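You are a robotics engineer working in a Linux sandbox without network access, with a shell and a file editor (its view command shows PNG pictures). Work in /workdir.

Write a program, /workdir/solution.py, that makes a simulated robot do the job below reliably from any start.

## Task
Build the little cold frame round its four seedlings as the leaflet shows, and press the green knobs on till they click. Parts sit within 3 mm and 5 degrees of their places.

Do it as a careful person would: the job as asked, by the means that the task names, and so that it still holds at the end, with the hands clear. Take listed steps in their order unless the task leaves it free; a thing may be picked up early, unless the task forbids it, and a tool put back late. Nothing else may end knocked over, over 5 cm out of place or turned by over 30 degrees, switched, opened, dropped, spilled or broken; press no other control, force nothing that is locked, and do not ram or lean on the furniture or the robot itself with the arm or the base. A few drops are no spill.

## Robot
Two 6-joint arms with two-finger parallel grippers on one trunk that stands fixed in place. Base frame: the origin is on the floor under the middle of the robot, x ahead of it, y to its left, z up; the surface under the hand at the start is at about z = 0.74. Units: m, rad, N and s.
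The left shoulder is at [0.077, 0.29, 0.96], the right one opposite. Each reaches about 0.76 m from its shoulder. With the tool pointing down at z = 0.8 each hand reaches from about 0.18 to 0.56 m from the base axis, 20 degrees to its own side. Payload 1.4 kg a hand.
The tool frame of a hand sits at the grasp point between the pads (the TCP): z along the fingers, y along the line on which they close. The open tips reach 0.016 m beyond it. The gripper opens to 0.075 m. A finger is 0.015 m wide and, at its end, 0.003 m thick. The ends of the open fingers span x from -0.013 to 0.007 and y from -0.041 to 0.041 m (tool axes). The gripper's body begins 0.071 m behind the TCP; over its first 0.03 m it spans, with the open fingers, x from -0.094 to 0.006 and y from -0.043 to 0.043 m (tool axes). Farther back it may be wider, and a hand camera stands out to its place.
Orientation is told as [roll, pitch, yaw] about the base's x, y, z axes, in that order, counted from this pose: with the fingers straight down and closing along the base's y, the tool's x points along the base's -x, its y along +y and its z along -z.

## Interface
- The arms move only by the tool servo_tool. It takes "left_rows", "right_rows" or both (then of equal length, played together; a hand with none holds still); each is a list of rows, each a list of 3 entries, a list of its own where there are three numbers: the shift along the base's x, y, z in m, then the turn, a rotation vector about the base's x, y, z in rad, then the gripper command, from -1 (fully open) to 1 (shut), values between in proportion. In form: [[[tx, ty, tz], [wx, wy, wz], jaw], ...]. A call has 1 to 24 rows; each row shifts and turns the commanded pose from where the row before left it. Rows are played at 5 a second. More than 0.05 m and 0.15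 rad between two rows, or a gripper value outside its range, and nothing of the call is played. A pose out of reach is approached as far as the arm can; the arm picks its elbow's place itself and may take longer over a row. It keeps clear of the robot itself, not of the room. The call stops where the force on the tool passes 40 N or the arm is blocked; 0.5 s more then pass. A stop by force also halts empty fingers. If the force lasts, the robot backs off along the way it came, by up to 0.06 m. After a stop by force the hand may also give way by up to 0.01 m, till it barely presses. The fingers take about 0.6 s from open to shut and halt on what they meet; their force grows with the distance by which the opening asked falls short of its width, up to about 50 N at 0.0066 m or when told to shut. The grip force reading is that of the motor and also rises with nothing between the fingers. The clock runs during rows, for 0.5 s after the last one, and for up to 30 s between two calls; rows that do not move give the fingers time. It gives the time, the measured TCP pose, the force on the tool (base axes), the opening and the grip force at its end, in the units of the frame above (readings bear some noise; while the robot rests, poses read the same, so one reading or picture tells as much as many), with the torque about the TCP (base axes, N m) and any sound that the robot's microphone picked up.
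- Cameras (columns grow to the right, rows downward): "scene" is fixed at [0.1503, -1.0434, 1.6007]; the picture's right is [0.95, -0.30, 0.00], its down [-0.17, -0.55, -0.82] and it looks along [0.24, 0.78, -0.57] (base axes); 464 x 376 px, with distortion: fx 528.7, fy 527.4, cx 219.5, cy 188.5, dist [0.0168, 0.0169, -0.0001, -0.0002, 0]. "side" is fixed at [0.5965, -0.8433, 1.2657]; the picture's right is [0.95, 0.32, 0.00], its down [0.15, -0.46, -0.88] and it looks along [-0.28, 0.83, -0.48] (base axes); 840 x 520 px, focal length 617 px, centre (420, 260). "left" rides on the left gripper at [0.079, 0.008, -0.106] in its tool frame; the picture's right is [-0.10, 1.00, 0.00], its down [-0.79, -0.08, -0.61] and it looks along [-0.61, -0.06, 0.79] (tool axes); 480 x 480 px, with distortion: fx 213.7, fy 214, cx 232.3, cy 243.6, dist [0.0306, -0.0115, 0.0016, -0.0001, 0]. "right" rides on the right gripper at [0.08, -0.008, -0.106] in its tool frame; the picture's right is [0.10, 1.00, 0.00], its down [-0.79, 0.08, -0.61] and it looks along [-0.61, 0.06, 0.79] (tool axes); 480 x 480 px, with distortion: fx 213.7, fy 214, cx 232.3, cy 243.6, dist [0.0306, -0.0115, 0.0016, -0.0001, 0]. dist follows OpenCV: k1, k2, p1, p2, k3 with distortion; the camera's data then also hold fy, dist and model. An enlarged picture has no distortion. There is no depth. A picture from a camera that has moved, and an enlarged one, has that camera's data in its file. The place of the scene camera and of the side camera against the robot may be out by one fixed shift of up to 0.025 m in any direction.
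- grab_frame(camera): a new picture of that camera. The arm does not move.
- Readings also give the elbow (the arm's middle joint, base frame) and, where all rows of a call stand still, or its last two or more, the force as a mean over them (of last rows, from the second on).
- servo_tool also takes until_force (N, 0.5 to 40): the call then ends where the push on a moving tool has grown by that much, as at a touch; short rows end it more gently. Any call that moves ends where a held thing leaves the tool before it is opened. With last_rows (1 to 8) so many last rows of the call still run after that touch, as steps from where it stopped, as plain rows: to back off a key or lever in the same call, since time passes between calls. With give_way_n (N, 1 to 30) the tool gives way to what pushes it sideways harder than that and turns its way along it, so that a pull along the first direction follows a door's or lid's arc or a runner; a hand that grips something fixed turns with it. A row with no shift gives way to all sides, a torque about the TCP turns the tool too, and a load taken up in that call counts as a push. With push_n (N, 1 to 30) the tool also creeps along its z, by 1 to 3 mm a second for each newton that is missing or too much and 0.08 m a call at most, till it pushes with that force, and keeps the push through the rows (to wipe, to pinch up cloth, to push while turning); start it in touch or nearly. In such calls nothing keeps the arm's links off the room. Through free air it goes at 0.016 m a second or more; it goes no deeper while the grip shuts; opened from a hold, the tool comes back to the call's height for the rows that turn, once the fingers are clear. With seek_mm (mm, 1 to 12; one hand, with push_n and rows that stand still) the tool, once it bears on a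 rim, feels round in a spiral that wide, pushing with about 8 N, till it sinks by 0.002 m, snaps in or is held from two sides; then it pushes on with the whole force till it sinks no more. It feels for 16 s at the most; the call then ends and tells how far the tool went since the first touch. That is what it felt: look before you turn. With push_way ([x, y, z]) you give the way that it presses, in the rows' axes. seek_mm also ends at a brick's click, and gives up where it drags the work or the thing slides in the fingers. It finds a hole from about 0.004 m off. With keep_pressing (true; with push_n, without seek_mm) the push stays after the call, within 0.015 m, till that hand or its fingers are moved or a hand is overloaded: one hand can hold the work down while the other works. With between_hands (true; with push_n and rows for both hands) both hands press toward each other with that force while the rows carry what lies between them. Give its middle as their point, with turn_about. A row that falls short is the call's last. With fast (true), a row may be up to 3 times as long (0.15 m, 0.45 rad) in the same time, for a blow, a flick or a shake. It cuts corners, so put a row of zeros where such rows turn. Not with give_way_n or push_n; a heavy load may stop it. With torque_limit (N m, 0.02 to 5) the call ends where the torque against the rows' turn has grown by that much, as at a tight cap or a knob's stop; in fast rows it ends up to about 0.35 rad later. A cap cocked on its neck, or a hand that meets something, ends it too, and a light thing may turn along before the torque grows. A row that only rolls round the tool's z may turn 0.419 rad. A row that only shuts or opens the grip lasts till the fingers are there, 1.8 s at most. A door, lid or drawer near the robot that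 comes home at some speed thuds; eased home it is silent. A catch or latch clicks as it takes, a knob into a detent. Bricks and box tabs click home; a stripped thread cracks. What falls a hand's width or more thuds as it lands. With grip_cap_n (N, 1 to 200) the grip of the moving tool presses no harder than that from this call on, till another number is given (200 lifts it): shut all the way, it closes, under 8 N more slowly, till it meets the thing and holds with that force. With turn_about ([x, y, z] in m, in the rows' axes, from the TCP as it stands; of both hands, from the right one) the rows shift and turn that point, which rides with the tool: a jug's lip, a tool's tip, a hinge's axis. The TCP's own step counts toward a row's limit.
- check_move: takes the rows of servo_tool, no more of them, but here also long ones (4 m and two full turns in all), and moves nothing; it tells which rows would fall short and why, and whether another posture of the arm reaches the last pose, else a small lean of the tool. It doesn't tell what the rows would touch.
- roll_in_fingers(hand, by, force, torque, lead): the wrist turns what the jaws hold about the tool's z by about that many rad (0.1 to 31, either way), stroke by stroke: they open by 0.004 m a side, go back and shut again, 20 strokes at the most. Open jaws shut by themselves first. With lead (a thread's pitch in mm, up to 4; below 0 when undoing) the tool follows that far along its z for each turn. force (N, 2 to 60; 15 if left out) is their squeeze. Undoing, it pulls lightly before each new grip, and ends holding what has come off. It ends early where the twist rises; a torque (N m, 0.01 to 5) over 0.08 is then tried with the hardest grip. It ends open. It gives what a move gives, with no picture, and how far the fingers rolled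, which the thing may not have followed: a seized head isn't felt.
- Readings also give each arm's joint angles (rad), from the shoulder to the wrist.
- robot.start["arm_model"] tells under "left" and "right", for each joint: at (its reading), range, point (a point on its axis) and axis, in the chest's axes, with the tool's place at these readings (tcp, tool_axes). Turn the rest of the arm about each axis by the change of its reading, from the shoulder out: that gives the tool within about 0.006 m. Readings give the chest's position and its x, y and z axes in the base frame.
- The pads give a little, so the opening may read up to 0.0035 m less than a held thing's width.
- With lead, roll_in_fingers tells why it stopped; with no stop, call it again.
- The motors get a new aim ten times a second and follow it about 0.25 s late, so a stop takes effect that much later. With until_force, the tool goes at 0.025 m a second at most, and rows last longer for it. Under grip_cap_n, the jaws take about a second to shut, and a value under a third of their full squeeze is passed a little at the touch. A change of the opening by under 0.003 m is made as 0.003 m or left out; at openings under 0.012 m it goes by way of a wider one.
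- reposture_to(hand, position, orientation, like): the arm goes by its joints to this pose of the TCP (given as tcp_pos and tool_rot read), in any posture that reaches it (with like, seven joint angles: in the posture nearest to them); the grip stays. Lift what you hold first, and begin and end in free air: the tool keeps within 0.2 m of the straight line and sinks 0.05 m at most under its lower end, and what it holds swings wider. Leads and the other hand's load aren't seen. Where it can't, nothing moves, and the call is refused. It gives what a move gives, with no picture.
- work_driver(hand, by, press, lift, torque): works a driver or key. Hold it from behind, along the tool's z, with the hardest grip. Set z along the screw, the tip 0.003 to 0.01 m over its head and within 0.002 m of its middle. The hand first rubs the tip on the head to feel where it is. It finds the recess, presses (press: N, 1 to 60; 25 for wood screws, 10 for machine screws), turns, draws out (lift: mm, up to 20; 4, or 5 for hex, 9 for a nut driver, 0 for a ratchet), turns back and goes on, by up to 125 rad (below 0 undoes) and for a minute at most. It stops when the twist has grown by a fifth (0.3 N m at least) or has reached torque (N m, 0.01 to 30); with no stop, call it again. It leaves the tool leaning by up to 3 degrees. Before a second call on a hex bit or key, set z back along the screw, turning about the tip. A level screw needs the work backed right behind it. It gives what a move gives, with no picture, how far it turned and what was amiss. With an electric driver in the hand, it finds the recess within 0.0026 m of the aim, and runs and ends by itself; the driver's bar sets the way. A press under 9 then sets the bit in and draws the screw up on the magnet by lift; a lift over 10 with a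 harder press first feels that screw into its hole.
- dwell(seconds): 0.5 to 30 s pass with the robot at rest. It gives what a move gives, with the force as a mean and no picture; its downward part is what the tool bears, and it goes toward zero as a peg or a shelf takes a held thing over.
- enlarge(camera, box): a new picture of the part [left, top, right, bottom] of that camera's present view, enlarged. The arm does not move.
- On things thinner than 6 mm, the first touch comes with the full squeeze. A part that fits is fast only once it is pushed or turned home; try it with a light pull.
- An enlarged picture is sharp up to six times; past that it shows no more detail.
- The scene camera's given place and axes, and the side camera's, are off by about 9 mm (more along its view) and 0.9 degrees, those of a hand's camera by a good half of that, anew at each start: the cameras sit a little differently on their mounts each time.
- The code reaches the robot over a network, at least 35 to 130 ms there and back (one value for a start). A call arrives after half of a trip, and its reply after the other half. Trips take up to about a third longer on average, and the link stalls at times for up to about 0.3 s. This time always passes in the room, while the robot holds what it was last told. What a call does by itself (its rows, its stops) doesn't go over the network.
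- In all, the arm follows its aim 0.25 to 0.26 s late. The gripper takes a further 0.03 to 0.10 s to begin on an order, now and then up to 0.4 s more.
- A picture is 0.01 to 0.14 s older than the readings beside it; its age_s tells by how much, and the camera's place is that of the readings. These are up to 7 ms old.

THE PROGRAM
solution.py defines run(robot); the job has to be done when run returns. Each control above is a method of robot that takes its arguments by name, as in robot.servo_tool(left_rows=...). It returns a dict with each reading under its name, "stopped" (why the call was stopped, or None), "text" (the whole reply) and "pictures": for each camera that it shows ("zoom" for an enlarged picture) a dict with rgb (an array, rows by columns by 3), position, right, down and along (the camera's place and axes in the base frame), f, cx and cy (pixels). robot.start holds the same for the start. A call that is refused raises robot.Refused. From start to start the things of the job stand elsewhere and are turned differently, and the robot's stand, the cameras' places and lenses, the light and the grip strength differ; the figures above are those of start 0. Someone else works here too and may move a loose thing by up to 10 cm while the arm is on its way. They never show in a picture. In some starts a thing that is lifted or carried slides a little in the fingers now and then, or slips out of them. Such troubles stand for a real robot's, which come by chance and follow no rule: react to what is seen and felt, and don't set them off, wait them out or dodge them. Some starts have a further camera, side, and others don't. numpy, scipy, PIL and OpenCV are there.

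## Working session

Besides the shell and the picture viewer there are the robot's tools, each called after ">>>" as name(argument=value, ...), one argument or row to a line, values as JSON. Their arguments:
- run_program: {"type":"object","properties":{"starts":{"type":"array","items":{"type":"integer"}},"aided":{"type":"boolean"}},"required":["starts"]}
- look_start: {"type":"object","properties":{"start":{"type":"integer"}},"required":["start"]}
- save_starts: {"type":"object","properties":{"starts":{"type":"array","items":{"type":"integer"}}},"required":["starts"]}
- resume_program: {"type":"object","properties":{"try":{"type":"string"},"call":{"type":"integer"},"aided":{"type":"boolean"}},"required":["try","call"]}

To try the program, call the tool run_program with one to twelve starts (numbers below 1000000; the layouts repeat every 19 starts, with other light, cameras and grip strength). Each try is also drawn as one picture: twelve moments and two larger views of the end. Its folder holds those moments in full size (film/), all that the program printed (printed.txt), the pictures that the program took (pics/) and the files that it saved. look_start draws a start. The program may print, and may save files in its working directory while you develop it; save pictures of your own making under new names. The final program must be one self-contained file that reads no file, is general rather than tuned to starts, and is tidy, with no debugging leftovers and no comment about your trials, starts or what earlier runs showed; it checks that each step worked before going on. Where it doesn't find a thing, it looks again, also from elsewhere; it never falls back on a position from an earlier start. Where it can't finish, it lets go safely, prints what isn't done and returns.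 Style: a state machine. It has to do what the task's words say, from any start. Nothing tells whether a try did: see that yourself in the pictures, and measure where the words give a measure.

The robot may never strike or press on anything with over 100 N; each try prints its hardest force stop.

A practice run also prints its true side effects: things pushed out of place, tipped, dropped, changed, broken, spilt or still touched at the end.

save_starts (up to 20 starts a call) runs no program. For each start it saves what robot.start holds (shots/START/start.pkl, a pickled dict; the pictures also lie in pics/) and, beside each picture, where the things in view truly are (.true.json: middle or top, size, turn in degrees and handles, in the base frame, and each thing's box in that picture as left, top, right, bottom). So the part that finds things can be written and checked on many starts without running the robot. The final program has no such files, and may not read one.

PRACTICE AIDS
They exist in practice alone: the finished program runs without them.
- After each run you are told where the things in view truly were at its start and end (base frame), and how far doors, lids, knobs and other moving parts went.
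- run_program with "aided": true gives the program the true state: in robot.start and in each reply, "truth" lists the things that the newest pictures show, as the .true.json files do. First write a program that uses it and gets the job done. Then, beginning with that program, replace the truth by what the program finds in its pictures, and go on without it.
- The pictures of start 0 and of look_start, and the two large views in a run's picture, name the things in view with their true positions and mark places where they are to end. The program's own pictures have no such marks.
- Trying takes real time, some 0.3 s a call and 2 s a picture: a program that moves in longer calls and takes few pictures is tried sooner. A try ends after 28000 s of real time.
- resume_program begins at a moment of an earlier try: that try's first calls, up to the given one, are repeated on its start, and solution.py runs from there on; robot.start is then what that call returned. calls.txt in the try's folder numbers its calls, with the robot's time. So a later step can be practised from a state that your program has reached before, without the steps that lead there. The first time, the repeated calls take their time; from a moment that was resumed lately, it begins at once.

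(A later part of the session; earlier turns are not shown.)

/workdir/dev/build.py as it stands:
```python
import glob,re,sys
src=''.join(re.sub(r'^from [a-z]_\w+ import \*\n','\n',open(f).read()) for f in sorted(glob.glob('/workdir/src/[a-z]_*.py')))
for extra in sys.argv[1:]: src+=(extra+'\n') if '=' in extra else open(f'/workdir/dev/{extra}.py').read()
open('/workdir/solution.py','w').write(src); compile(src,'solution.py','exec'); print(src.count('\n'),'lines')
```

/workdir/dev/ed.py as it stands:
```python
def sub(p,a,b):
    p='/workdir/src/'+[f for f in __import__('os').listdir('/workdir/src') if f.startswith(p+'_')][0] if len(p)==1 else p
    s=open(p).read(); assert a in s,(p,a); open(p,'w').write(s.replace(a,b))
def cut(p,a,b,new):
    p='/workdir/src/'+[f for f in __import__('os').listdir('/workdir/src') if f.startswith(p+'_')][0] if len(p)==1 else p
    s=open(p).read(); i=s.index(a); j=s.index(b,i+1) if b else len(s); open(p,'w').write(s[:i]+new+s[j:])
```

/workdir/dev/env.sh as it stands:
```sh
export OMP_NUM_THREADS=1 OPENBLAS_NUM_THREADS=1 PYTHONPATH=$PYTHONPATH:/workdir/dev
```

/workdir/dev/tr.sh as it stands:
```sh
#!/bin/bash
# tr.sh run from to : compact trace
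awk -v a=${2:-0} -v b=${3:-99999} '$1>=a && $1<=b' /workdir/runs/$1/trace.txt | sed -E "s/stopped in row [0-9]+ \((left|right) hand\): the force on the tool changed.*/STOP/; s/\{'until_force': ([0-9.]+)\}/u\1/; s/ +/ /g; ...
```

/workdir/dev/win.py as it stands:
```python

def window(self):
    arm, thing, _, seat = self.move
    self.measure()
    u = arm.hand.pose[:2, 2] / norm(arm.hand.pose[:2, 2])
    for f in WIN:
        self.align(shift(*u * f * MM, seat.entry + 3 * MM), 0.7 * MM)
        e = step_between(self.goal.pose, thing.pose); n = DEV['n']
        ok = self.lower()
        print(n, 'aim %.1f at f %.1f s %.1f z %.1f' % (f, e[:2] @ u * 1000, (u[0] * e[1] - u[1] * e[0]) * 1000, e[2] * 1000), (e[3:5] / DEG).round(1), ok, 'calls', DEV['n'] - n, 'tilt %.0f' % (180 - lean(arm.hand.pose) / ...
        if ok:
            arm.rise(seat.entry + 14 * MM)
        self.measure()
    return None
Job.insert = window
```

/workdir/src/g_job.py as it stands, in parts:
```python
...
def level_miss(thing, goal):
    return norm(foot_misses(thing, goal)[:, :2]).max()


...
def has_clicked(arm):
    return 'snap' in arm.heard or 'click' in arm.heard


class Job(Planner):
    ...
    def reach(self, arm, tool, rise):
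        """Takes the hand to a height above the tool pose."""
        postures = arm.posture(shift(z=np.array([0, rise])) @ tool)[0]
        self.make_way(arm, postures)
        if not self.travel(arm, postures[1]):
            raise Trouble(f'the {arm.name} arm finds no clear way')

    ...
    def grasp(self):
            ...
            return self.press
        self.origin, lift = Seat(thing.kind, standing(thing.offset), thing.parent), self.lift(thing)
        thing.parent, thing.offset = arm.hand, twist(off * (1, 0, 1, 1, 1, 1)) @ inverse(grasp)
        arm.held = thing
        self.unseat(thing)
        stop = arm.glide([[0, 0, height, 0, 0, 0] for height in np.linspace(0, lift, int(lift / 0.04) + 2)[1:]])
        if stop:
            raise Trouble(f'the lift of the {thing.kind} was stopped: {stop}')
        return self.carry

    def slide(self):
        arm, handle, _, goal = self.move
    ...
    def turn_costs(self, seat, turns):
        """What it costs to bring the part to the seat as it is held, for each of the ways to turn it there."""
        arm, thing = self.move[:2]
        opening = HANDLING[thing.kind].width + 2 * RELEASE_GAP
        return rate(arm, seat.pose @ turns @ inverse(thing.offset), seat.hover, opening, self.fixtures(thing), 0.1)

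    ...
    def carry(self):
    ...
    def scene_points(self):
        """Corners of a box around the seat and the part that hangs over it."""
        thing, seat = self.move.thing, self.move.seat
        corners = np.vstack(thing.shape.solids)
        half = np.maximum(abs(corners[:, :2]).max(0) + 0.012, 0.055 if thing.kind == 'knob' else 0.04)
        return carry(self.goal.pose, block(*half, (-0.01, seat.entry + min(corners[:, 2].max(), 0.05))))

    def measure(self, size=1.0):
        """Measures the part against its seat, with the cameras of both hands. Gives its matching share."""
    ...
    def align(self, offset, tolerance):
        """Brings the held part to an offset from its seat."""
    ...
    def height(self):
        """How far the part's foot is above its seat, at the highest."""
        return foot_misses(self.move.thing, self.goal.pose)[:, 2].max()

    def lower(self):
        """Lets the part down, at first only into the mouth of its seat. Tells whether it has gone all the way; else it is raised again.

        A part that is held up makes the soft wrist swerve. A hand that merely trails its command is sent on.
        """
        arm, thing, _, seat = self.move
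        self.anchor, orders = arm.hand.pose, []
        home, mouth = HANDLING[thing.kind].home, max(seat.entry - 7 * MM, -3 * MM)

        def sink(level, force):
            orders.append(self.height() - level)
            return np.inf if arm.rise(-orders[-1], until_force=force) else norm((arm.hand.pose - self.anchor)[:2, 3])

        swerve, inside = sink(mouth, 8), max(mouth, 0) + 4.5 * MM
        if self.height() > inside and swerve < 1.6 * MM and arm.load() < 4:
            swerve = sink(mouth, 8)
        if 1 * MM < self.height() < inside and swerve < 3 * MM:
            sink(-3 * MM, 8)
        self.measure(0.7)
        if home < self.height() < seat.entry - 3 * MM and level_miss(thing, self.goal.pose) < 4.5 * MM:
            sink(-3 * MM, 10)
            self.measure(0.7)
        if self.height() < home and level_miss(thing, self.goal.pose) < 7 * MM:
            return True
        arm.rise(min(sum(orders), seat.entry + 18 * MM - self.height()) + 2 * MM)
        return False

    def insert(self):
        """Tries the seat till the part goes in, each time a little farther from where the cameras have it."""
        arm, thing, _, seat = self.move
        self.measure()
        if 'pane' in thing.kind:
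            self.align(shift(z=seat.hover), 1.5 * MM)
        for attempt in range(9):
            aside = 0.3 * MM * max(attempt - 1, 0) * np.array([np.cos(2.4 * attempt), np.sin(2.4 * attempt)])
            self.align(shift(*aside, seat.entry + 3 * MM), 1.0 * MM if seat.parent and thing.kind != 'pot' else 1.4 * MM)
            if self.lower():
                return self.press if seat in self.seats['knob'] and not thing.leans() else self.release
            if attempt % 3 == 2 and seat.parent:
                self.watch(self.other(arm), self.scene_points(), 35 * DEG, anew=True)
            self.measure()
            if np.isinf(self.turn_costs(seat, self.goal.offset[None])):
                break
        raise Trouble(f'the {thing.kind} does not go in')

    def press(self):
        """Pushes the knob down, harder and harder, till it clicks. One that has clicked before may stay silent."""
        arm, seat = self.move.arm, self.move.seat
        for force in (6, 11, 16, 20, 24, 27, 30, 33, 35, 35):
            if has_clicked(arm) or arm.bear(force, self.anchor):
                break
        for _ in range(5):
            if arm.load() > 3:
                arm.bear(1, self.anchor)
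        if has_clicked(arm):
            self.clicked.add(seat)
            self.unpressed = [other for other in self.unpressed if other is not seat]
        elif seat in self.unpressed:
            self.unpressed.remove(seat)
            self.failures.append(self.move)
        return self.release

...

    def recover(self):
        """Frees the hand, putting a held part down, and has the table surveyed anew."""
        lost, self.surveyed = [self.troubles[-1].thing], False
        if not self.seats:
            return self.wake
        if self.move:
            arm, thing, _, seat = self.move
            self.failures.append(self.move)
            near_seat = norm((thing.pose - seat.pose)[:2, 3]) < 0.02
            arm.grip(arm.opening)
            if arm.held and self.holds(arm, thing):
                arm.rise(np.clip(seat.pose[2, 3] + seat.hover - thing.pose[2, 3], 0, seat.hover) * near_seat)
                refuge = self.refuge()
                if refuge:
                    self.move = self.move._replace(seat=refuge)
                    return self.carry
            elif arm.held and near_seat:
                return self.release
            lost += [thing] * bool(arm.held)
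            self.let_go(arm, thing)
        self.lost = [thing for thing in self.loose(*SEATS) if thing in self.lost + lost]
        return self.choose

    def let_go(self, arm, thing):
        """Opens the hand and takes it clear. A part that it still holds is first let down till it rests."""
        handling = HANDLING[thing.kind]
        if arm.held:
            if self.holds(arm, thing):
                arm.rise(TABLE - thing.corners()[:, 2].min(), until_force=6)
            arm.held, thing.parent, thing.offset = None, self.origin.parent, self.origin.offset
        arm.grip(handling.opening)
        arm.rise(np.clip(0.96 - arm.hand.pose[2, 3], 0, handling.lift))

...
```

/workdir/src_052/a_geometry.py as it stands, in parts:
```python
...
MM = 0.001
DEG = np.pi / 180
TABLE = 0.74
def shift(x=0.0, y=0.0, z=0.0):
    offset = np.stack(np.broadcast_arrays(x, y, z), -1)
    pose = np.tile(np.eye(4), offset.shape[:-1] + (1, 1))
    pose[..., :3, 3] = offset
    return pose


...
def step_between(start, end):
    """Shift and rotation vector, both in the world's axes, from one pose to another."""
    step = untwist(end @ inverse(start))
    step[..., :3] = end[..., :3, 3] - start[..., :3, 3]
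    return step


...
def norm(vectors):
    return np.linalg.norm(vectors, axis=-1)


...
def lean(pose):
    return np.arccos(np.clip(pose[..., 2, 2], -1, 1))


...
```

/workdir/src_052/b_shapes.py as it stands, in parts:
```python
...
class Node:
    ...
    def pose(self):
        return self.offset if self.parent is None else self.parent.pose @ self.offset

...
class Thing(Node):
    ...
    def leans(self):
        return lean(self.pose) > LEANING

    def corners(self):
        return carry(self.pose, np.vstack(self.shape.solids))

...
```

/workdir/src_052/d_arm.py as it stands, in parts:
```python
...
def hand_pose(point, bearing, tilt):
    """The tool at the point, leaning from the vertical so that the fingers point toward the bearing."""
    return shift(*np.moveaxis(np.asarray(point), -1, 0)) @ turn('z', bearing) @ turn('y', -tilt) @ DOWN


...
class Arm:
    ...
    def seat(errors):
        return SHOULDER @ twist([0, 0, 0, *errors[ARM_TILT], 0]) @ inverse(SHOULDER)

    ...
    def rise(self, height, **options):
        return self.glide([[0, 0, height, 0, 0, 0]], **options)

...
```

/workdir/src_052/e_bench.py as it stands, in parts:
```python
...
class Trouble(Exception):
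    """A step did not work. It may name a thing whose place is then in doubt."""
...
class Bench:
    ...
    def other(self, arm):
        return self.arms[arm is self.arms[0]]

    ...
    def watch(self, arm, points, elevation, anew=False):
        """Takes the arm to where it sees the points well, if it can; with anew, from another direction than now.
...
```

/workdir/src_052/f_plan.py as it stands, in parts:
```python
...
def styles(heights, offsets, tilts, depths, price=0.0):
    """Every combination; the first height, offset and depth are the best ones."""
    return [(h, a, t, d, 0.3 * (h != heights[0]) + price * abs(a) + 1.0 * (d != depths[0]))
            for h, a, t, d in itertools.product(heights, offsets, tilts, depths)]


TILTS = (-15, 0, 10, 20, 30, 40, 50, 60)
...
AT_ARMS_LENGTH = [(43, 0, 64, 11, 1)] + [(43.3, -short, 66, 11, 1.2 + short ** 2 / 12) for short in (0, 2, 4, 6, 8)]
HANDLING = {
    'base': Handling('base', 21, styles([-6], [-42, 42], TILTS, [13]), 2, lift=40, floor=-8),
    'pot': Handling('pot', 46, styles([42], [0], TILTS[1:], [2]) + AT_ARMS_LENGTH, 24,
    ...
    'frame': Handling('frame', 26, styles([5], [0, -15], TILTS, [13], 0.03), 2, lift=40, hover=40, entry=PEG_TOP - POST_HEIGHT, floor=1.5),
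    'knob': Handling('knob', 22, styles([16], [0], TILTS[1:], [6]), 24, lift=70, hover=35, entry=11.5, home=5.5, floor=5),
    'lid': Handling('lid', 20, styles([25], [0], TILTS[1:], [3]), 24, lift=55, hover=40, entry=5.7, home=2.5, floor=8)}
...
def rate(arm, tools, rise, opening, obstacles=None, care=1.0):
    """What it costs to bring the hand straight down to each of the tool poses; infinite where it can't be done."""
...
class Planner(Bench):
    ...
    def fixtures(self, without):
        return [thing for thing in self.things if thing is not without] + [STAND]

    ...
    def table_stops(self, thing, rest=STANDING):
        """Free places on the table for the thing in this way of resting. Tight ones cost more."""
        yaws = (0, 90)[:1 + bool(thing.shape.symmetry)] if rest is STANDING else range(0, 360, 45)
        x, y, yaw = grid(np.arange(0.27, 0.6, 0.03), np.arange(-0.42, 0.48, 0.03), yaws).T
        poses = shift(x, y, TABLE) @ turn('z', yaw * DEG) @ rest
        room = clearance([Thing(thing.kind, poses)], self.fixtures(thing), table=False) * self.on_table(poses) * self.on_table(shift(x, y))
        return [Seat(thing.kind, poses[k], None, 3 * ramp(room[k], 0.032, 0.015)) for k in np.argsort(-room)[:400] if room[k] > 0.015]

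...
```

>>> resume_program(
  try="052_start130",
  call=793,
)

```text
start 130: the program ran to its end; ended at 1373 s after 505 calls; force stops 0; side effects: frame knob is still touched; picture: runs/055_start130/film.png
truly, at the start (base frame, m): frame base middle [0.429, 0.036, 0.751], turned -177.0 degrees; potted seedling middle [0.402, -0.134, 0.776], turned -78.0 degrees; potted seedling middle [0.371, -0.323, 0.776], turned -18.0 degrees; potted seedling middle [0.369, -0.226, 0.776], turned 72.0 degrees; potted seedling middle [0.259, -0.411, 0.776], turned 162.0 degrees; corner post middle [0.514, -0.116, 0.814], turned 179.0 degrees; corner post middle [0.513, -0.172, 0.814], turned 89.0 degrees; corner post middle [0.512, -0.228, 0.814], turned 179.0 degrees; corner post middle [0.511, -0.284, 0.814], turned 89.0 degrees; short pane middle [0.432, 0.255, 0.791], turned -92.0 degrees; short pane middle [0.472, 0.254, 0.791], turned -92.0 degrees; long pane middle [0.511, 0.252, 0.791], turned -92.0 degrees; long pane middle [0.551, 0.251, 0.791], turned -92.0 degrees; top frame middle [0.309, 0.309, 0.748], turned -88.0 degrees; frame lid middle [0.268, -0.123, 0.755], turned 84.0 degrees; frame lid middle [0.268, -0.228, 0.755], turned -96.0 degrees
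truly, at the end (base frame, m): frame base middle [0.311, 0.129, 0.751], turned 174.0 degrees; potted seedling middle [0.267, 0.102, 0.788], turned -21.0 degrees; potted seedling middle [0.273, 0.162, 0.788], turned -39.0 degrees; potted seedling middle [0.351, 0.094, 0.788], turned 50.0 degrees; potted seedling middle [0.357, 0.154, 0.788], turned 129.0 degrees; corner post middle [0.416, 0.182, 0.821], turned 174.0 degrees; corner post middle [0.212, 0.073, 0.817], turned -6.0 degrees; corner post middle [0.227, 0.204, 0.839], turned -97.0 degrees; corner post middle [0.402, 0.053, 0.815], turned 84.0 degrees; short pane middle [0.408, 0.118, 0.809], turned -96.0 degrees; short pane middle [0.218, 0.139, 0.814], turned -96.0 degrees; long pane middle [0.307, 0.063, 0.81], turned -6.0 degrees; long pane middle [0.32, 0.194, 0.817], turned -7.0 degrees; top frame middle [0.317, 0.126, 0.875], turned 174.0 degrees; frame lid middle [0.268, -0.123, 0.755], turned 84.0 degrees; frame lid middle [0.268, -0.228, 0.755], turned -96.0 degrees
800 aim -1.0 at f -1.2 s -0.1 z 14.9 [-1.3 -1.7] True calls 4 tilt 19
849 aim 1.0 at f -2.9 s -4.3 z 6.9 [1.2 1.8] True calls 4 tilt 32
896 aim -2.0 at f -2.0 s 0.3 z 18.7 [-0.8 -0.7] False calls 4 tilt 38
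944 aim 2.0 at f 2.9 s 0.1 z 14.6 [0.8 1.8] False calls 4 tilt 37
992 aim 0.0 at f -1.7 s 1.6 z 16.6 [1.1 4.1] False calls 4 tilt 41
1037 aim -1.5 at f -0.3 s -0.0 z 13.9 [-0.2 -1.3] False calls 4 tilt 49
1078 aim 1.5 at f 4.6 s -3.2 z 13.1 [-2.8 -1.4] False calls 4 tilt 54
1114 aim -2.5 at f -2.3 s 0.4 z 13.8 [0.5 1.4] False calls 4 tilt 50
1155 aim 2.5 at f 3.8 s 0.5 z 15.4 [-0.5  0.2] False calls 4 tilt 53
1201 aim -3.0 at f -1.8 s -3.4 z 14.5 [ 0.1 -0.3] False calls 4 tilt 50
1247 aim 1.0 at f 5.0 s 0.1 z 13.4 [0.8 1.5] False calls 4 tilt 46
1292 aim -2.0 at f -2.6 s 0.8 z 13.8 [1. 1.] False calls 4 tilt 48
done {'pot': 4, 'post': 4, 'short pane': 2, 'long pane': 2, 'frame': 1, 'knob': 2, 'lid': 0} cpu 155 mem 149
```

```bash
cd /workdir/dev; . ./env.sh; W=170 bash tr.sh 055_start130 799 815; grep -n -i "snap\|click\|pop" ../runs/055_start130/calls.txt | head; tail -3 ../runs/055_start130/calls.txt
```

```text
800 fit 2 measure knob [0.5 0.81 0. 0.75 0.8 0.87 0.61 0. ] frame 0.4/0.0 hand 1.0/0.2 hand 0.2/0.1 knob 0.3/2.5
800 off [-1.04 0.69 14.94] [-1.31 -1.68 -0.04] miss 1.2
801 l 1 rows u8 at [327.7, 91.0, 901.1] F [-0.7, 0.5, 1.3] w 19.9 g 52.2 
802 l 1 rows u8 at [328.6, 90.2, 896.5] F [-2.1, 1.1, -1.0] w 19.9 g 52.0 STOP
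804 fit 3 measure knob [0.48 0.77 0. 0.71 0.8 0.84 0.17 0. ] frame 0.5/0.0 hand 2.2/0.5 hand 1.1/0.3 knob 0.4/1.8
804 off [ 1.04 -1.37 -0.02] [-3.89 -2.99 -0.05] miss 1.7
807 fit 4 measure knob [0.59 0.19 0. 0.4 0.42 0.48 0.22 0. ] frame 3.7/0.1 hand 5.5/0.7 hand 3.6/0.4 knob 2.3/5.1
807 JUMP 5 measure knob [0.64 0.24 0. 0.53 0.49 0.48 0.25 0. ] 0.7/3.5 [332.42 91.43 883.3 ] [ 0.03 -0.02 1. ]
807 off [ 3.93 -4.35 13.83] [1.3 1.93 0.44] miss 5.9
808 l 1 rows u10 at [325.5, 94.8, 919.7] F [2.9, -3.0, -1.9] w 19.9 g 52.0 
809 l 1 rows u10 at [325.0, 93.6, 920.1] F [1.8, -2.3, -2.6] w 19.9 g 52.1 
810 l 1 rows u10 at [325.2, 93.8, 919.9] F [0.6, -0.2, -3.4] w 19.9 g 52.0 
811 l 1 rows u10 at [325.9, 93.6, 919.8] F [-0.6, 0.3, -2.6] w 19.9 g 51.6 
813 fit 6 measure knob [0.55 0.15 0. 0.15 0.29 0.6 0.26 0. ] frame 2.9/0.3 hand 2.3/1.0 hand 2.6/0.8 knob 0.1/0.2
813 off [ 0.12 1.24 21.17] [-0.14 1.59 -1.12] miss 1.3
814 l 1 rows u10 at [322.3, 92.0, 912.3] F [0.5, 0.2, -1.5] w 19.9 g 52.4 
815 l 1 rows u10 at [323.6, 92.4, 912.3] F [-1.3, 0.2, -0.3] w 19.9 g 51.6 
1296 1372.9 s servo_tool
1297 1373.0 s enlarge
1298 1373.2 s enlarge
```

```bash
cd /workdir/dev; grep "^ 80[2-5]" ../runs/055_start130/trace.txt | cut -c1-260; grep -c snap ../runs/055_start130/trace.txt; grep "snap\|pop" ../runs/055_start130/trace.txt | cut -c1-220 | head -5; grep -h "snap" ../runs/052*/trace.txt | grep "until_force" | cut -c1-230
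```

```text
 802  949.5     l 1 rows {'until_force': 8} at [328.6, 90.2, 896.5] F [-2.1, 1.1, -1.0] w 19.9 g 52.0 stopped in row 1 (left hand): the force on the tool changed by as much as w [('heard', 'snap')]
 804  949.5   fit 3 measure knob [0.48 0.77 0.   0.71 0.8  0.84 0.17 0.  ] frame 0.5/0.0 hand 2.2/0.5 hand 1.1/0.3 knob 0.4/1.8
 804  949.5       off [ 1.04 -1.37 -0.02] [-3.89 -2.99 -0.05] miss 1.7
2
 802  949.5     l 1 rows {'until_force': 8} at [328.6, 90.2, 896.5] F [-2.1, 1.1, -1.0] w 19.9 g 52.0 stopped in row 1 (left hand): the force on the tool changed by as much as w [('heard', 'snap')]
1130 1231.4     l 1 rows {'until_force': 10} at [254.8, 154.2, 911.3] F [0.5, -0.7, 0.1] w 19.9 g 51.8  [('heard', 'pop')]
1131 1232.4     l 1 rows {'until_force': 10} at [256.2, 154.2, 911.5] F [-0.1, 0.8, 2.7] w 19.9 g 52.5  [('heard', 'snap')]
 690  748.1     l 1 rows {'until_force': 8} at [282.4, 130.9, 898.9] F [-0.7, 0.8, -1.5] w 19.9 g 53.2 stopped in row 1 (left hand): the force on the tool changed by as much as w [('heard', 'snap')]
 804  953.7     l 1 rows {'until_force': 10} at [328.6, 90.1, 895.5] F [-0.5, 0.6, -0.3] w 19.9 g 51.5 stopped in row 1 (left hand): the force on the tool changed by as much as w [('heard', 'snap')]
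 710  866.6     l 1 rows {'until_force': 8} at [356.2, 248.0, 890.1] F [-0.4, 0.2, -0.2] w 19.8 g 57.9 stopped in row 1 (left hand): the force on the tool changed by as much as w [('heard', 'snap')]
```

```bash
cd /workdir/dev; . ./env.sh; rm -rf ../runs/055*; python - <<'E'
from ed import *
sub('g','''        if self.height() < home and level_miss(thing, self.goal.pose) < 7 * MM:
''','''        if has_clicked(arm) or self.height() < home and level_miss(thing, self.goal.pose) < 9 * MM:
''')
sub('/workdir/dev/win.py','''        ok = self.lower()
''','''        a = arm.hand.pose; d = self.height() - 5 * MM; arm.rise(-d, until_force=8); sw = (arm.hand.pose - a)[:2, 3]
        if self.height() > 7 * MM and norm(sw) < 2 * MM: d += 3 * MM; arm.rise(-3 * MM, until_force=8); sw = (arm.hand.pose - a)[:2, 3]
        self.measure(0.7)
        ok = 'z %.1f sw %.1f f %.1f' % (self.height() * 1000, sw @ u * 1000, step_between(self.goal.pose, thing.pose)[:2] @ u * 1000)
        if has_clicked(arm): return print('clicked')
''')
sub('/workdir/dev/win.py','''        if ok:
            arm.rise(seat.entry + 14 * MM)
''','''        arm.rise(d + 4 * MM)
''')
E
python build.py suffix win "WIN=[-1,1,-2,2,0,-1.5,1.5,-2.5,2.5,-3,1,-2]" "RESUME='/workdir/runs/052_start130/snaps/793.pkl'" "SETBACKS=0"
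```

```text
2512 lines
```

>>> resume_program(
  try="052_start130",
  call=793,
)

```text
start 130: the program ran to its end; ended at 1080 s after 157 calls; force stops 0; side effects: frame knob is still touched; picture: runs/056_start130/film.png
truly, at the start (base frame, m): frame base middle [0.429, 0.036, 0.751], turned -177.0 degrees; potted seedling middle [0.402, -0.134, 0.776], turned -78.0 degrees; potted seedling middle [0.371, -0.323, 0.776], turned -18.0 degrees; potted seedling middle [0.369, -0.226, 0.776], turned 72.0 degrees; potted seedling middle [0.259, -0.411, 0.776], turned 162.0 degrees; corner post middle [0.514, -0.116, 0.814], turned 179.0 degrees; corner post middle [0.513, -0.172, 0.814], turned 89.0 degrees; corner post middle [0.512, -0.228, 0.814], turned 179.0 degrees; corner post middle [0.511, -0.284, 0.814], turned 89.0 degrees; short pane middle [0.432, 0.255, 0.791], turned -92.0 degrees; short pane middle [0.472, 0.254, 0.791], turned -92.0 degrees; long pane middle [0.511, 0.252, 0.791], turned -92.0 degrees; long pane middle [0.551, 0.251, 0.791], turned -92.0 degrees; top frame middle [0.309, 0.309, 0.748], turned -88.0 degrees; frame lid middle [0.268, -0.123, 0.755], turned 84.0 degrees; frame lid middle [0.268, -0.228, 0.755], turned -96.0 degrees
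truly, at the end (base frame, m): frame base middle [0.429, 0.036, 0.751], turned -177.0 degrees; potted seedling middle [0.388, 0.004, 0.788], turned -14.0 degrees; potted seedling middle [0.385, 0.063, 0.788], turned -29.0 degrees; potted seedling middle [0.474, 0.009, 0.788], turned 61.0 degrees; potted seedling middle [0.47, 0.068, 0.788], turned 140.0 degrees; corner post middle [0.52, 0.106, 0.814], turned -177.0 degrees; corner post middle [0.338, -0.035, 0.814], turned 3.0 degrees; corner post middle [0.33, 0.095, 0.814], turned -87.0 degrees; corner post middle [0.527, -0.023, 0.814], turned 93.0 degrees; short pane middle [0.524, 0.041, 0.807], turned -87.0 degrees; short pane middle [0.334, 0.03, 0.807], turned -87.0 degrees; long pane middle [0.432, -0.029, 0.807], turned 3.0 degrees; long pane middle [0.426, 0.1, 0.807], turned 3.0 degrees; top frame middle [0.429, 0.036, 0.862], turned -177.0 degrees; frame lid middle [0.268, -0.123, 0.755], turned 84.0 degrees; frame lid middle [0.268, -0.228, 0.755], turned -96.0 degrees
806 aim -1.0 at f -0.6 s 0.6 z 14.7 [-0.5 -1.3] z 6.3 sw -0.0 f -0.6 calls 3 tilt 15
816 aim 1.0 at f 0.7 s -0.2 z 15.9 [-0.  -0.5] z 4.4 sw -0.4 f -0.1 calls 3 tilt 11
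825 aim -2.0 at f -2.0 s -0.1 z 15.0 [-0.  -0.7] z 6.6 sw 1.8 f -0.4 calls 3 tilt 11
836 aim 2.0 at f 1.6 s -0.2 z 16.0 [-0.3  0.2] z 7.3 sw -0.3 f 1.7 calls 4 tilt 12
847 aim 0.0 at f -0.0 s 0.3 z 15.5 [-0.3  0.2] z 3.7 sw 0.4 f 1.2 calls 4 tilt 13
859 aim -1.5 at f -1.5 s 0.5 z 15.7 [ 0.2 -0.1] z 5.1 sw 1.7 f -0.5 calls 3 tilt 14
874 aim 1.5 at f 2.0 s -0.4 z 14.5 [-0.2 -0.4] z 5.9 sw -1.6 f 0.3 calls 3 tilt 13
885 aim -2.5 at f -1.9 s -0.1 z 15.1 [-0.5 -0.4] z 4.3 sw 1.9 f -0.4 calls 4 tilt 16
902 aim 2.5 at f 2.3 s 0.8 z 13.8 [1.6 1.7] z 4.4 sw -0.1 f 0.9 calls 4 tilt 14
918 aim -3.0 at f -3.1 s 0.4 z 13.6 [ 0.  -0.1] z 11.5 sw 0.6 f -1.8 calls 4 tilt 13
931 aim 1.0 at f 1.5 s 0.1 z 14.8 [0.1 0.4] z 7.0 sw 0.2 f 1.7 calls 3 tilt 14
943 aim -2.0 at f -2.1 s 0.4 z 14.0 [ 0.5 -0.8] z 12.1 sw -0.3 f -2.8 calls 4 tilt 12
done {'pot': 4, 'post': 4, 'short pane': 2, 'long pane': 2, 'frame': 1, 'knob': 2, 'lid': 0} cpu 70 mem 149
```

```bash
cd /workdir/dev; . ./env.sh; rm -rf ../runs/056*; cat ../src/e_bench.py
```

```text
from d_arm import *

# ----------------------------------------------------------------------------
# The bench: both arms, the things on the table, and ways to look at them.
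# ----------------------------------------------------------------------------

PARKED = np.array([-0.5, 0.0, 1.55, 1.4, np.pi / 2, -0.5])
UNSEEN = Thing('unseen', np.eye(4), shape=Shape([
    block((170, 900), 800, (740, 890)),
    np.vstack([block((520, 900), 800, [740] * 2), block((670, 900), 800, [1000] * 2)])], spacing=400))
FINGER_TIPS = np.array([[0.004, OPEN / 2, 0.012], [0.004, -OPEN / 2, 0.012]])
FOUND, CONFIRMED, PLAIN, CERTAIN = 0.3, 0.45, 0.55, 0.7
ATTITUDES = np.array([turn('z', yaw) @ turn('y', tilt) for tilt in np.arange(0, 181, 20) * DEG
                      for yaw in np.linspace(0, 2 * np.pi, int(16 * np.sin(tilt)) + 2)[1:]])
MARKS = ('base', 'post', 'frame', 'knob', 'post rack', 'pane rack')
SLIDE_DOUBT = spread(2, 2, yaw=0.7)

# For each kind that stands on the table: how many there are, and the least score of a match.
STOCK = {'leaflet': (1, 0.6), 'frame': (1, 0.7), 'post rack': (1, 0.55), 'pane rack': (1, 0.5),
         'lid': (2, 0.72), 'pot': (4, 0.55), 'knob': (4, 0.3)}


def holder_doubt(thing):
    """How a thing may stand otherwise in its holder, on the table, or where it has fallen."""
    if thing.leans():
        sway = 7 if thing.kind == 'knob' else 2
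        return spread(4, 4, 1, sway, sway, 5, about=inverse(thing.pose) @ shift(*thing.middle()))
    if thing.parent is None:
        return spread(4, 4, 0.5, 0.2, 0.2, 3 * bool(thing.shape.symmetry))
    return spread(2.5, 0.4, 0.3, 2, 0.2, 0.4) if 'pane' in thing.kind else spread(0.7, 0.7, 0.4, 0.4, 0.4, 1.5)


def jumps(node, hand=None):
    """The node's offset, and others farther away than a fit reaches: across the table, or between a hand's pads."""
    steps = np.vstack([np.zeros(3), ring(0.01, 0, count=6), ring(0.02, 0, count=6)])
    plane = turn('z', heading((hand or node).pose)) @ turn('x', 90 * DEG * bool(hand))
    shifted = node.offset @ shift(*(carry(plane, steps) @ node.pose[:3, :3]).T)
    return [*shifted, *turn('y', np.array([-8, 8, -16, 16, -25, 25] if hand else []) * DEG) @ node.offset]


class Trouble(Exception):
    """A step did not work. It may name a thing whose place is then in doubt."""

    def __init__(self, reason, thing=None):
        super().__init__(reason)
        self.thing = thing


class Bench:
    def __init__(self, robot):
        self.arms = [Arm(robot, 'left'), Arm(robot, 'right')]
        self.things = []
        self.base, self.table = None, None
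        self.grooves = collections.defaultdict(float)

    def all(self, kind):
        return [thing for thing in self.things if thing.kind == kind]

    def racks(self):
        return self.all('post rack') + self.all('pane rack')

    def missing(self):
        return [kind for kind, (count, _) in STOCK.items() if len(self.all(kind)) < count]

    def riders(self, node):
        return [thing for thing in self.things if thing.rides_on(node)]

    def other(self, arm):
        return self.arms[arm is self.arms[0]]

    def obstacles(self, arm):
        unseen = [] if self.all('leaflet') and len(self.racks()) == 2 else [UNSEEN]
        return [thing for thing in self.things if thing is not arm.held] + [STAND] + unseen + self.other(arm).parts()

    # Getting about.

    def travel(self, arm, joints):
        """Takes the arm to the posture. Tells whether there is a way.

        Where there is none, or the robot holds the arm back, the other arm makes room if it can.
        """
        for _ in range(2):
            legs = arm.route(joints, self.obstacles(arm))
            stop = legs and arm.swing(legs)
            if stop:
                raise Trouble(f'the {arm.name} arm was stopped on its way: {stop}')
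            if legs and norm((arm.hand.pose - arm.frames(joints)[3])[:3, 3]) < 0.025 or not self.park(self.other(arm)):
                break
        return bool(legs)

    def park(self, arm):
        """Takes an arm that holds nothing out of the way, if it can. Tells whether it moved."""
        legs = not arm.held and abs(arm.joints - PARKED).max() > 0.15 and arm.route(PARKED, self.obstacles(arm))
        return bool(legs) and not arm.swing(legs)

    def park_both(self):
        """The first arm gets a second turn, as the other one may have been in its way."""
        for arm in self.arms + self.arms[:1]:
            self.park(arm)

    def make_way(self, arm, postures):
        if arm.room(postures, self.other(arm).parts(), table=False).min() < 0.039:
            self.park(self.other(arm))

    def tour(self, arm, postures):
        """Takes the arm to each of the postures that it can get to, always to the nearest one next."""
        left = list(postures)
        while left:
            if self.travel(arm, left.pop(int(np.argmin(norm(np.array(left) - arm.joints))))):
                yield

    # Looking.

    def look(self, arm, points=None, margin=12):
        """A view from the arm's camera, enlarged to the points."""
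        parts = arm.parts()[:3] + self.other(arm).parts()
        screens = [carry(part.pose, solid) for part in parts for solid in part.shape.solids[:2 if part is parts[2] else None]]
        view = View(arm.snap(points, margin), arm.mount, arm.hand, screens, arm.table_colour)
        if points is None and arm.table_colour is None:
            view.measure_table()
            arm.table_colour = view.table_colour
        return view

    def clear_ones(self, arm, postures, costs, points=None):
        """The postures in which the arm has room, and from which the other arm leaves the points in view; the cheapest first."""
        order = np.argsort(costs)[:np.isfinite(costs).sum()]
        screens = [] if points is None else self.other(arm).parts()[2:]
        for first in range(0, min(len(order), 1500), 20):
            batch = order[first:first + 20]
            for k in batch[arm.room(postures[batch], self.obstacles(arm)) > 0.025]:
                eye = arm.cameras(postures[k])[:3, 3]
                if sum(screen.hides(points, eye).mean() for screen in screens) < 0.15:
                    yield k

    def first_clear(self, arm, postures, costs):
        for k in self.clear_ones(arm, postures, costs):
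            return k
        raise Trouble(f'the {arm.name} arm finds no place to look from')

    def cover(self, arm, points, count):
        """Postures that together show the points from near by, each from several places."""
        postures = arm.postures[arm.frames(arm.postures)[3][:, 2, 3] > 0.98]
        shown, distance = arm.in_sight(postures, points)
        eyes, chosen = arm.cameras(postures)[:, :3, 3], []
        steepness = (eyes[:, 2:] - points[:, 2]) / distance
        worth, need = shown * ramp(distance, 0.8, 0.5) * ramp(steepness, 0.45, 0.8), np.ones(len(points))
        for _ in range(count):
            fresh = np.all([norm(eyes - eyes[k]) > 0.1 for k in chosen], axis=0)
            chosen.append(self.first_clear(arm, postures, -(worth @ need) * fresh))
            need *= 1 - 0.6 * worth[chosen[-1]]
        return postures[chosen]

    def watch(self, arm, points, elevation, anew=False):
        """Takes the arm to where it sees the points well, if it can; with anew, from another direction than now.

        A part in the other hand is watched obliquely to that hand's own view, and past its fingers.
        """
        postures, other = np.vstack([arm.joints, arm.postures]), self.other(arm)
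        shown, distance = arm.in_sight(postures, points)
        eyes = arm.cameras(postures)[:, :3, 3]
        sights = unit(eyes - points.mean(0))
        costs = 20 * (1 - shown.mean(1)) + distance.mean(1).clip(0.22, None) / 0.08 + 0.3 * norm(postures - arm.joints)
        costs += ((np.arcsin(sights[:, 2]) - elevation) / (15 * DEG)) ** 2 + 8 * anew * (norm(sights - sights[0]) < 25 * DEG)
        costs[0] -= 1.0
        if other.held:
            own_sight = other.cameras(other.joints)[:2, 3] - points.mean(0)[:2]
            costs += 10 * (abs(unit(sights[:, :2]) @ unit(own_sight)) - 0.4) ** 2
            hidden, fingers = np.ones(len(costs)), other.parts()[:2]
            for k in np.argsort(costs)[:300]:
                eye = eyes[k] + other.held.middle() - points.mean(0)
                places = carry(other.held.pose, edges_toward(other.held, eye)[:, :3])
                hidden[k] = sum(finger.hides(places, eye).mean() for finger in fingers)
            costs += 10 * hidden
        for k in itertools.islice(self.clear_ones(arm, postures, costs, points), 4):
            if k == 0 or self.travel(arm, postures[k]):
                return

    def nearer_arm(self, point):
        return self.arms[int(point[1] < 0)]

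    def match(self, views, thing, freedom, holder, sure=0.0):
        """Fits the thing, and the holder with what is fixed to it, to the views. Gives the two matching shares.

        Where a share is less than sure, it tries farther around. A round part has to match far better there, as its lean hardly shows.
        """
        marks = [other for other in self.things if holder and other.rides_on(holder) and other is not thing and other.kind in MARKS]
        hand = thing.parent if thing.parent is not holder else None
        freedoms = {holder: SLIDE_DOUBT} if holder else {}
        freedoms.update({view.parent: view.parent.doubt for view in views if marks or not hand})
        task = {**freedoms, thing: freedom}, [thing] + marks, views, self.things
        known, holder_known = thing.offset, holder and holder.offset
        shares = fit(*task)
        if min(shares[0], max(shares[1:], default=1)) < sure:
            node = thing if hand else holder or thing
            shares = best_fit(node, jumps(node, hand), *task, max(0.04 if thing.shape.symmetry else 0.18, CONFIRMED - shares[0]))
        share, holder_share = shares[0], max(shares[1:], default=0)
        if holder and max(share, holder_share) < FOUND:
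            holder.offset = holder_known
        if share < FOUND:
            thing.offset = known
        elif thing.kind == 'post' and not hand and self.face_post(thing, views):
            raise Trouble('the grooves of a post face another way than they seemed to')
        return share, holder_share

    # Calibration.

    def sight_fingers(self, arm):
        """Where the tips of the open fingers are in the camera's frame, or None."""
        arm.grip(OPEN)
        picture = arm.snap(carry(arm.hand.pose, block((-10, 7), 42, (-15, 16)) * MM), 20)
        fingers = [Thing('finger', pose, arm.hand, FINGER_EDGES) for pose in finger_poses(OPEN)]
        for depth in (0, 10, -10, 20, -20):
            view = View(picture, arm.mount @ shift(z=depth * MM), arm.hand)
            for size in (1.0, 0.3):
                shares = fit({view: size * spread(4, 4, 4, 0.5, 0.5, 0.5)}, fingers, [view])
            if shares.min() > 0.55:
                return carry(inverse(view.offset), FINGER_TIPS)
        return None

    def sight_base(self, view):
        """The base's pose as a view from an arm that is not yet calibrated has it, or None."""
        found = search(SHAPES['base'], [view], level=TABLE + BOARD * MM, count=1)[0][0]
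        for yaw in (0, 90, 12, -12, 45, -45):
            base = Thing('base', found @ turn('z', yaw * DEG))
            ray = unit((inverse(base.pose) @ view.pose)[:3, 3])
            if fit({base: np.c_[spread(8, 8, 8, 3, 3, 4), np.r_[0.03 * ray, 0, 0, 0]]}, [base], [view]) > 0.75:
                fit({base: spread(5, 5, 5, 2, 2, 2)}, [base], [view])
                return base.pose
        return None

    def varied_postures(self, arm, count):
        """Postures that show the whole base and differ as much as they can."""
        shown, distance = arm.in_sight(arm.postures, self.base.corners())
        steep = arm.cameras(arm.postures)[:, 2, 3] - TABLE > 0.55 * distance.mean(1)
        postures = arm.postures[shown.all(1) & steep & (distance.mean(1) < 0.5)]
        apart, chosen = norm(postures - postures.mean(0)), []
        for _ in range(count):
            chosen.append(postures[self.first_clear(arm, postures, -apart)])
            apart = np.min([norm((postures - joints) * (2, 2, 2, 2, 2, 0.7)) for joints in chosen], axis=0)
        return chosen

    def calibrate(self, sightings, tips):
        """Finds the arms' errors and the base's place. Gives the misfit of each sighting.

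        sightings: (arm, read joints, the base in the camera), arm after arm; tips: for each arm, its finger tips in the camera.
        The readings are taken to be nearly right in the posture in which an arm began.
        """
        owners, joints, bases = map(np.array, zip(*sightings))

        def unpack(values):
            errors = dict(zip(self.arms, values[3:].reshape(2, -1) * ERROR_SIZES))
            return shift(*values[:2], TABLE + BOARD * MM) @ turn('z', values[2]), errors

        def misfits(values):
            base, errors = unpack(values)
            cameras = np.concatenate([arm.tool_at(joints[owners == arm], errors[arm]) @ arm.mount_at(errors[arm]) for arm in self.arms])
            of_base = untwist(inverse(base) @ cameras @ bases) / ([0.8 * MM] * 3 + [0.15 * DEG] * 3)
            of_tips = [(carry(arm.mount_at(errors[arm]), seen) - FINGER_TIPS) / (0.2 * MM) for arm, seen in tips.items()]
            at_first = [(arm.tool_at(arm.first_joints, errors[arm]) - chain(arm.side, arm.first_joints)[3])[:3, 3] / (0.004, 0.007, 0.0015)
                        for arm in self.arms]
            return np.r_[of_base.ravel(), np.ravel(of_tips), np.ravel(at_first), values[3:]]

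        start = np.r_[self.base.pose[:2, 3], heading(self.base.pose), np.ravel([arm.errors / ERROR_SIZES for arm in self.arms])]
        solution = least_squares(misfits, start, loss='soft_l1', f_scale=2.5, x_scale='jac')
        self.base.offset, errors = unpack(solution.x)
        for arm in self.arms:
            arm.errors = errors[arm]
            arm.renew_hand()
        return norm(solution.fun[:6 * len(sightings)].reshape(-1, 6))

    # Finding things.

    def spot(self, kind, views):
        """Adds the things of the kind that the views show and that are missing from the known ones."""
        count, least = STOCK[kind]
        for pose, score in search(SHAPES[kind], views, count=count + 2):
            known = self.all(kind)
            if score > least and len(known) < count and all(norm((pose - thing.pose)[:2, 3]) > 0.025 for thing in known):
                thing = Thing(kind, pose)
                fit({thing: spread(6, 6, yaw=4 * bool(thing.shape.symmetry))}, [thing], views, self.things)
                self.things.append(thing)
                if 'rack' in kind:
                    self.fill_rack(thing)

    def face_post(self, post, views):
        """Turns the post so that its grooves are where the views so far show them. Gives the quarter turns."""
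        signs = self.grooves[post] + sum(groove_signs(post, view, self.things) for view in views)
        quarters = int(np.argmax(signs + np.roll(signs, -1)))
        post.offset = post.offset @ turn('z', quarters * 90 * DEG)
        self.grooves[post] = np.roll(signs, -quarters)
        return quarters

    def faces_known(self, post):
        return (self.grooves[post][:2] - self.grooves[post][2:]).min() > 0.8

    def find_again(self, holder, views):
        """Moves the base or a rack to where the views show it."""
        known = holder.offset
        found = [pose @ turn('z', np.pi * (pose[:2, 0] @ known[:2, 0] < 0)) for pose, _ in search(holder.shape, views, known[2, 3], 3)]
        best_fit(holder, [known] + found, {holder: spread(6, 6, yaw=4)}, [holder], views, self.things, 0.1)

    def outline_table(self):
        """The table reaches at least as far as the things that stand on it."""
        corners = np.vstack([thing.corners() for thing in self.things])
        self.table = ConvexHull(corners[corners[:, 2] < TABLE + 5 * MM, :2]).equations

    def on_table(self, poses, margin=-0.015):
        return (poses[..., :2, 3] @ self.table[:, :2].T + self.table[:, 2]).max(-1) < margin

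    def close_views(self, points):
        arm, views = self.nearer_arm(points.mean(0)), []
        for elevation, anew in ((80, False), (45, True)):
            self.watch(arm, points, elevation * DEG, anew)
            views.append(self.look(arm, points, 25))
        return views

    def green_guesses(self, thing, views, others):
        """Near views and poses for a lost pot or knob: every attitude, with its green where no other thing explains it."""
        spots = Spots(thing.kind, views, others)
        for _ in range(3):
            place, votes = spots.take_best()
            if votes > Spots.LEAST:
                near = self.close_views(place + block(*[thing.shape.radius + 0.03] * 2, 0.02))
                place = Spots(thing.kind, views + near * 3, others).take_best(np.c_[place - 0.05, place + 0.05])[0]
                poses = shift(*place) @ ATTITUDES @ shift(*-Thing(thing.kind, STANDING).mark())
                heights = clearance([Thing(thing.kind, poses)], [])
                if Spots(thing.kind, near).votes(place[None]) > Spots.LEAST:
                    yield near, poses[heights > min(heights.max(), 0) - 0.015]

    def pale_guesses(self, thing, views, others):
        """Near views and poses for a lost part: where it seems to rest on the table, a board or the walls, and tipped from there."""
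        levels = TABLE + np.array([0, BOARD, BOARD + POST_HEIGHT + FRAME_HEIGHT]) * MM
        found = [Thing(thing.kind, pose) for rest in RESTS.get(thing.kind, []) for level in levels
                 for pose, score in search(thing.shape, views, level, 10, rest) if score > FOUND and self.on_table(pose, 0.11)]
        found = [guess for guess in found if clearance([guess], others, table=False)[0] > -4 * MM]
        found.sort(key=lambda guess: -fit({guess: holder_doubt(guess)}, [guess], views, others)[0])
        roll, pitch = grid((0, -12, 12, -25, 25), (0, -12, 12, -25, 25)).T * DEG
        for guess in found[:4]:
            middle = shift(*guess.middle())
            near = self.close_views(guess.middle() + block(*[thing.shape.radius] * 2, 0.02))
            yield near, middle @ turn('x', roll) @ turn('y', pitch) @ inverse(middle) @ guess.pose

    def examine(self, thing, views, poses):
        """Finds out how a part stands or lies, beginning at each of the poses. Tells whether it is there."""
        freedom, thing.parent = spread(6, 6, 6, 8, 8, 8 * bool(thing.shape.symmetry), about=shift(*thing.shape.centre)), None
        best_fit(thing, poses, {thing: freedom, **{view.parent: view.parent.doubt for view in views}}, [thing], views, self.things)
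        if (abs(carry(inverse(self.base.pose), thing.middle()[None])[0, :2]) < self.base.shape.skin.max(0)[:2]).all():
            thing.ride(self.base)
        if thing.kind == 'post':
            ends = thing.offset @ [np.eye(4), shift(z=POST_HEIGHT * MM) @ DOWN @ turn('z', 90 * DEG)]
            best_fit(thing, ends, {thing: 0.3 * freedom}, [thing], views, self.things)
            self.grooves.pop(thing, None)
            self.face_post(thing, views)
        if self.match(views, thing, 0.3 * freedom, thing.parent)[0] < (CONFIRMED if thing.kind in GREENS else PLAIN):
            return False
        if not thing.parent and thing.corners()[:, 2].min() < TABLE + 6 * MM:
            thing.offset = thing.pose if lean(thing.pose) > 4 * DEG else upright(thing.pose, TABLE)
            thing.offset = shift(z=TABLE - thing.corners()[:, 2].min()) @ thing.pose
        return True

    def seek(self, thing, views, others):
        """Looks for a lost part in its holder, and then all over the table. Tells whether it is found."""
        last = thing.offset, thing.parent
        if thing.parent and self.match(self.close_views(thing.corners()), thing, holder_doubt(thing), thing.parent, CERTAIN)[0] > CONFIRMED:
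            return True
        guesses = self.green_guesses if thing.kind in GREENS else self.pale_guesses
        if any(self.examine(thing, *guess) for guess in guesses(thing, views, others)):
            return True
        thing.offset, thing.parent = last
        return False

    def fill_rack(self, rack):
        if rack.kind == 'post rack':
            self.things += [Thing('post', shift(0, y * MM, BOARD * MM), rack) for y in POST_HOLES]
        else:
            self.things += [Thing('long pane' if y > 0 else 'short pane', shift(0, y * MM, SLOT_FLOOR * MM), rack) for y in PANE_SLOTS]

    def check_rack(self, rack):
        """Measures a rack and its parts from near by, from further places where a view leaves doubts."""
        parts = [thing for thing in self.riders(rack) if thing is not rack]
        posts = [part for part in parts if part.kind == 'post']
        points = np.vstack([part.corners() for part in parts + [rack]])
        arm = self.nearer_arm(points.mean(0))
        for elevation in (60, 80, 45):
            self.watch(arm, points[::max(1, len(points) // 30)], elevation * DEG)
            views = [self.look(arm, points, 30)]
            for size in (2.0, 0.5):
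                shares = list(fit({rack: size * spread(4, 4, 0.5, yaw=2)}, [rack], views, self.things))
            shares += [fit({part: holder_doubt(part)}, [part], views, self.things)[0] for part in parts]
            for post in posts:
                self.face_post(post, views)
            if min(shares) > FOUND and all(map(self.faces_known, posts)):
                return
```

```bash
cd /workdir/dev; . ./env.sh; python - <<'E'
from ed import *
sub('g','''    def recover(self):
''','''    def go_aside(self):
        """Takes the held part over a free place on the table, as upright as the hand can hold it there."""
        arm, thing = self.move[:2]
        x, y, costs = np.reshape([(*stop.pose[:2, 3], stop.cost) for stop in self.table_stops(thing)[::3]], (-1, 3)).T
        tools = hand_pose(np.c_[x, y, 0 * x], np.arctan2(y + 0.3 * arm.side, x), np.array(TILTS)[:, None] * DEG)
        tools = shift(z=TABLE - carry(tools @ thing.offset, np.vstack(thing.shape.solids))[..., 2].min(-1)) @ tools
        costs = costs + lean(tools @ thing.offset) / (5 * DEG) + rate(arm, tools, 0.04, HANDLING[thing.kind].opening, self.fixtures(thing))
        if np.isfinite(costs).any():
            self.reach(arm, tools.reshape(-1, 4, 4)[costs.argmin()], 0.04)

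    def recover(self):
''')
sub('g','''                    return self.carry
            elif arm.held and near_seat:''','''                    return self.carry
                self.go_aside()
            elif arm.held and near_seat:''')
sub('g','''arm.rise(TABLE - thing.corners()[:, 2].min(), until_force=6)''','''arm.rise(TABLE - 3 * MM - thing.corners()[:, 2].min(), until_force=6)''')
cut('g','    def insert(self):','    def press(self):','''    def aim(self, attempt):
        """Where to try the seat: each time a little farther from where the cameras have it.

        A knob that meets its peg swerves the way that the fingers point, so it is aimed short.
        """
        ahead = self.move.arm.hand.pose[:2, 2] * (self.move.thing.kind == 'knob')
        aside = 0.3 * max(attempt - 1, 0) * np.array([np.cos(2.4 * attempt), np.sin(2.4 * attempt)]) - 3 * min(norm(ahead), 0.6) * ahead
        return shift(*aside * MM, self.move.seat.entry + 3 * MM)

    def insert(self):
        """Tries the seat till the part goes in."""
        arm, thing, _, seat = self.move
        self.measure()
        if 'pane' in thing.kind:
            self.align(shift(z=seat.hover), 1.5 * MM)
        for attempt in range(9):
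            self.align(self.aim(attempt), 1.0 * MM if seat.parent and thing.kind != 'pot' else 1.4 * MM)
            if self.lower():
                return self.press if seat in self.seats['knob'] and not thing.leans() else self.release
            if attempt % 3 == 2 and seat.parent:
                self.watch(self.other(arm), self.scene_points(), 35 * DEG, anew=True)
            self.measure()
            if np.isinf(self.turn_costs(seat, self.goal.offset[None])):
                break
        raise Trouble(f'the {thing.kind} does not go in')

''')
sub('f','''HANDLING = {
    'base\'''','''# The flatter the hand, the sooner a knob wedges on its peg.
FROM_ABOVE = [(16, 0, tilt, 6, 0.06 * max(tilt - 30, 0)) for tilt in TILTS[1:]]
HANDLING = {
    'base\'''')
sub('f',"styles([16], [0], TILTS[1:], [6]), 24, lift=70, hover=35","FROM_ABOVE, 24, lift=70, hover=35")
E
grep -n "STATE\|TROUBLE" ../runs/052_start131/trace.txt | sed -n '/ 701 /,/ 842 /p' | cut -c1-150; python build.py suffix "RESUME='/workdir/runs/052_start131/snaps/791.pkl'"; ls ../runs/052_start131/snaps | sort -n | sed -n '/^701/,/^842/p' | tr '\n' ' '
```

```text
685: 701  762.9 STATE insert
772: 791  827.6 TROUBLE the knob does not go in
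773: 791  827.6 STATE recover
777: 796  837.2 STATE choose mem 429
778: 796  837.2 STATE survey
787: 825  884.7 STATE choose mem 429
788: 825  884.7 STATE grasp left knob [311.79 112.42 740.  ] to [390. 152. 871.] tilt 0
801: 839  906.7 STATE carry
803: 842  913.0 STATE insert
2513 lines
701.pkl 791.pkl 796.pkl 825.pkl 839.pkl 842.pkl 
```

>>> resume_program(
  try="052_start131",
  call=791,
)

```text
start 131: the program ran to its end; ended at 1252 s after 394 calls; force stops 0; side effects: none; picture: runs/057_start131/film.png
truly, at the start (base frame, m): frame base middle [0.489, 0.064, 0.751], turned -89.0 degrees; potted seedling middle [0.554, -0.385, 0.776], turned -47.0 degrees; potted seedling middle [0.461, -0.32, 0.776], turned -139.0 degrees; potted seedling middle [0.665, 0.059, 0.776], turned -13.0 degrees; potted seedling middle [0.37, -0.325, 0.776], turned -151.0 degrees; corner post middle [0.599, -0.104, 0.814], turned -172.0 degrees; corner post middle [0.607, -0.159, 0.814], turned 98.0 degrees; corner post middle [0.614, -0.215, 0.814], turned -172.0 degrees; corner post middle [0.622, -0.27, 0.814], turned 98.0 degrees; short pane middle [0.524, 0.274, 0.791], turned -73.0 degrees; short pane middle [0.562, 0.285, 0.791], turned -73.0 degrees; long pane middle [0.601, 0.297, 0.791], turned -73.0 degrees; long pane middle [0.639, 0.308, 0.791], turned -73.0 degrees; top frame middle [0.382, 0.368, 0.748], turned -95.0 degrees; frame lid middle [0.413, -0.125, 0.755], turned -77.0 degrees; frame lid middle [0.361, -0.227, 0.755], turned -94.0 degrees
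truly, at the end (base frame, m): frame base middle [0.467, 0.064, 0.751], turned -81.0 degrees; potted seedling middle [0.444, 0.019, 0.788], turned 8.0 degrees; potted seedling middle [0.431, 0.101, 0.788], turned -86.0 degrees; potted seedling middle [0.492, 0.11, 0.788], turned -78.0 degrees; potted seedling middle [0.504, 0.026, 0.788], turned -172.0 degrees; corner post middle [0.517, 0.168, 0.814], turned -171.0 degrees; corner post middle [0.418, -0.041, 0.814], turned 9.0 degrees; corner post middle [0.388, 0.147, 0.814], turned -81.0 degrees; corner post middle [0.546, -0.02, 0.814], turned 99.0 degrees; short pane middle [0.483, -0.031, 0.807], turned 9.0 degrees; short pane middle [0.453, 0.157, 0.807], turned 9.0 degrees; long pane middle [0.403, 0.053, 0.807], turned -81.0 degrees; long pane middle [0.531, 0.074, 0.807], turned -81.0 degrees; top frame middle [0.467, 0.063, 0.862], turned -81.0 degrees; frame lid middle [0.474, 0.019, 0.88], turned -81.0 degrees; frame lid middle [0.46, 0.108, 0.88], turned -81.0 degrees
done {'pot': 4, 'post': 4, 'short pane': 2, 'long pane': 2, 'frame': 1, 'knob': 4, 'lid': 2} cpu 82 mem 334
```

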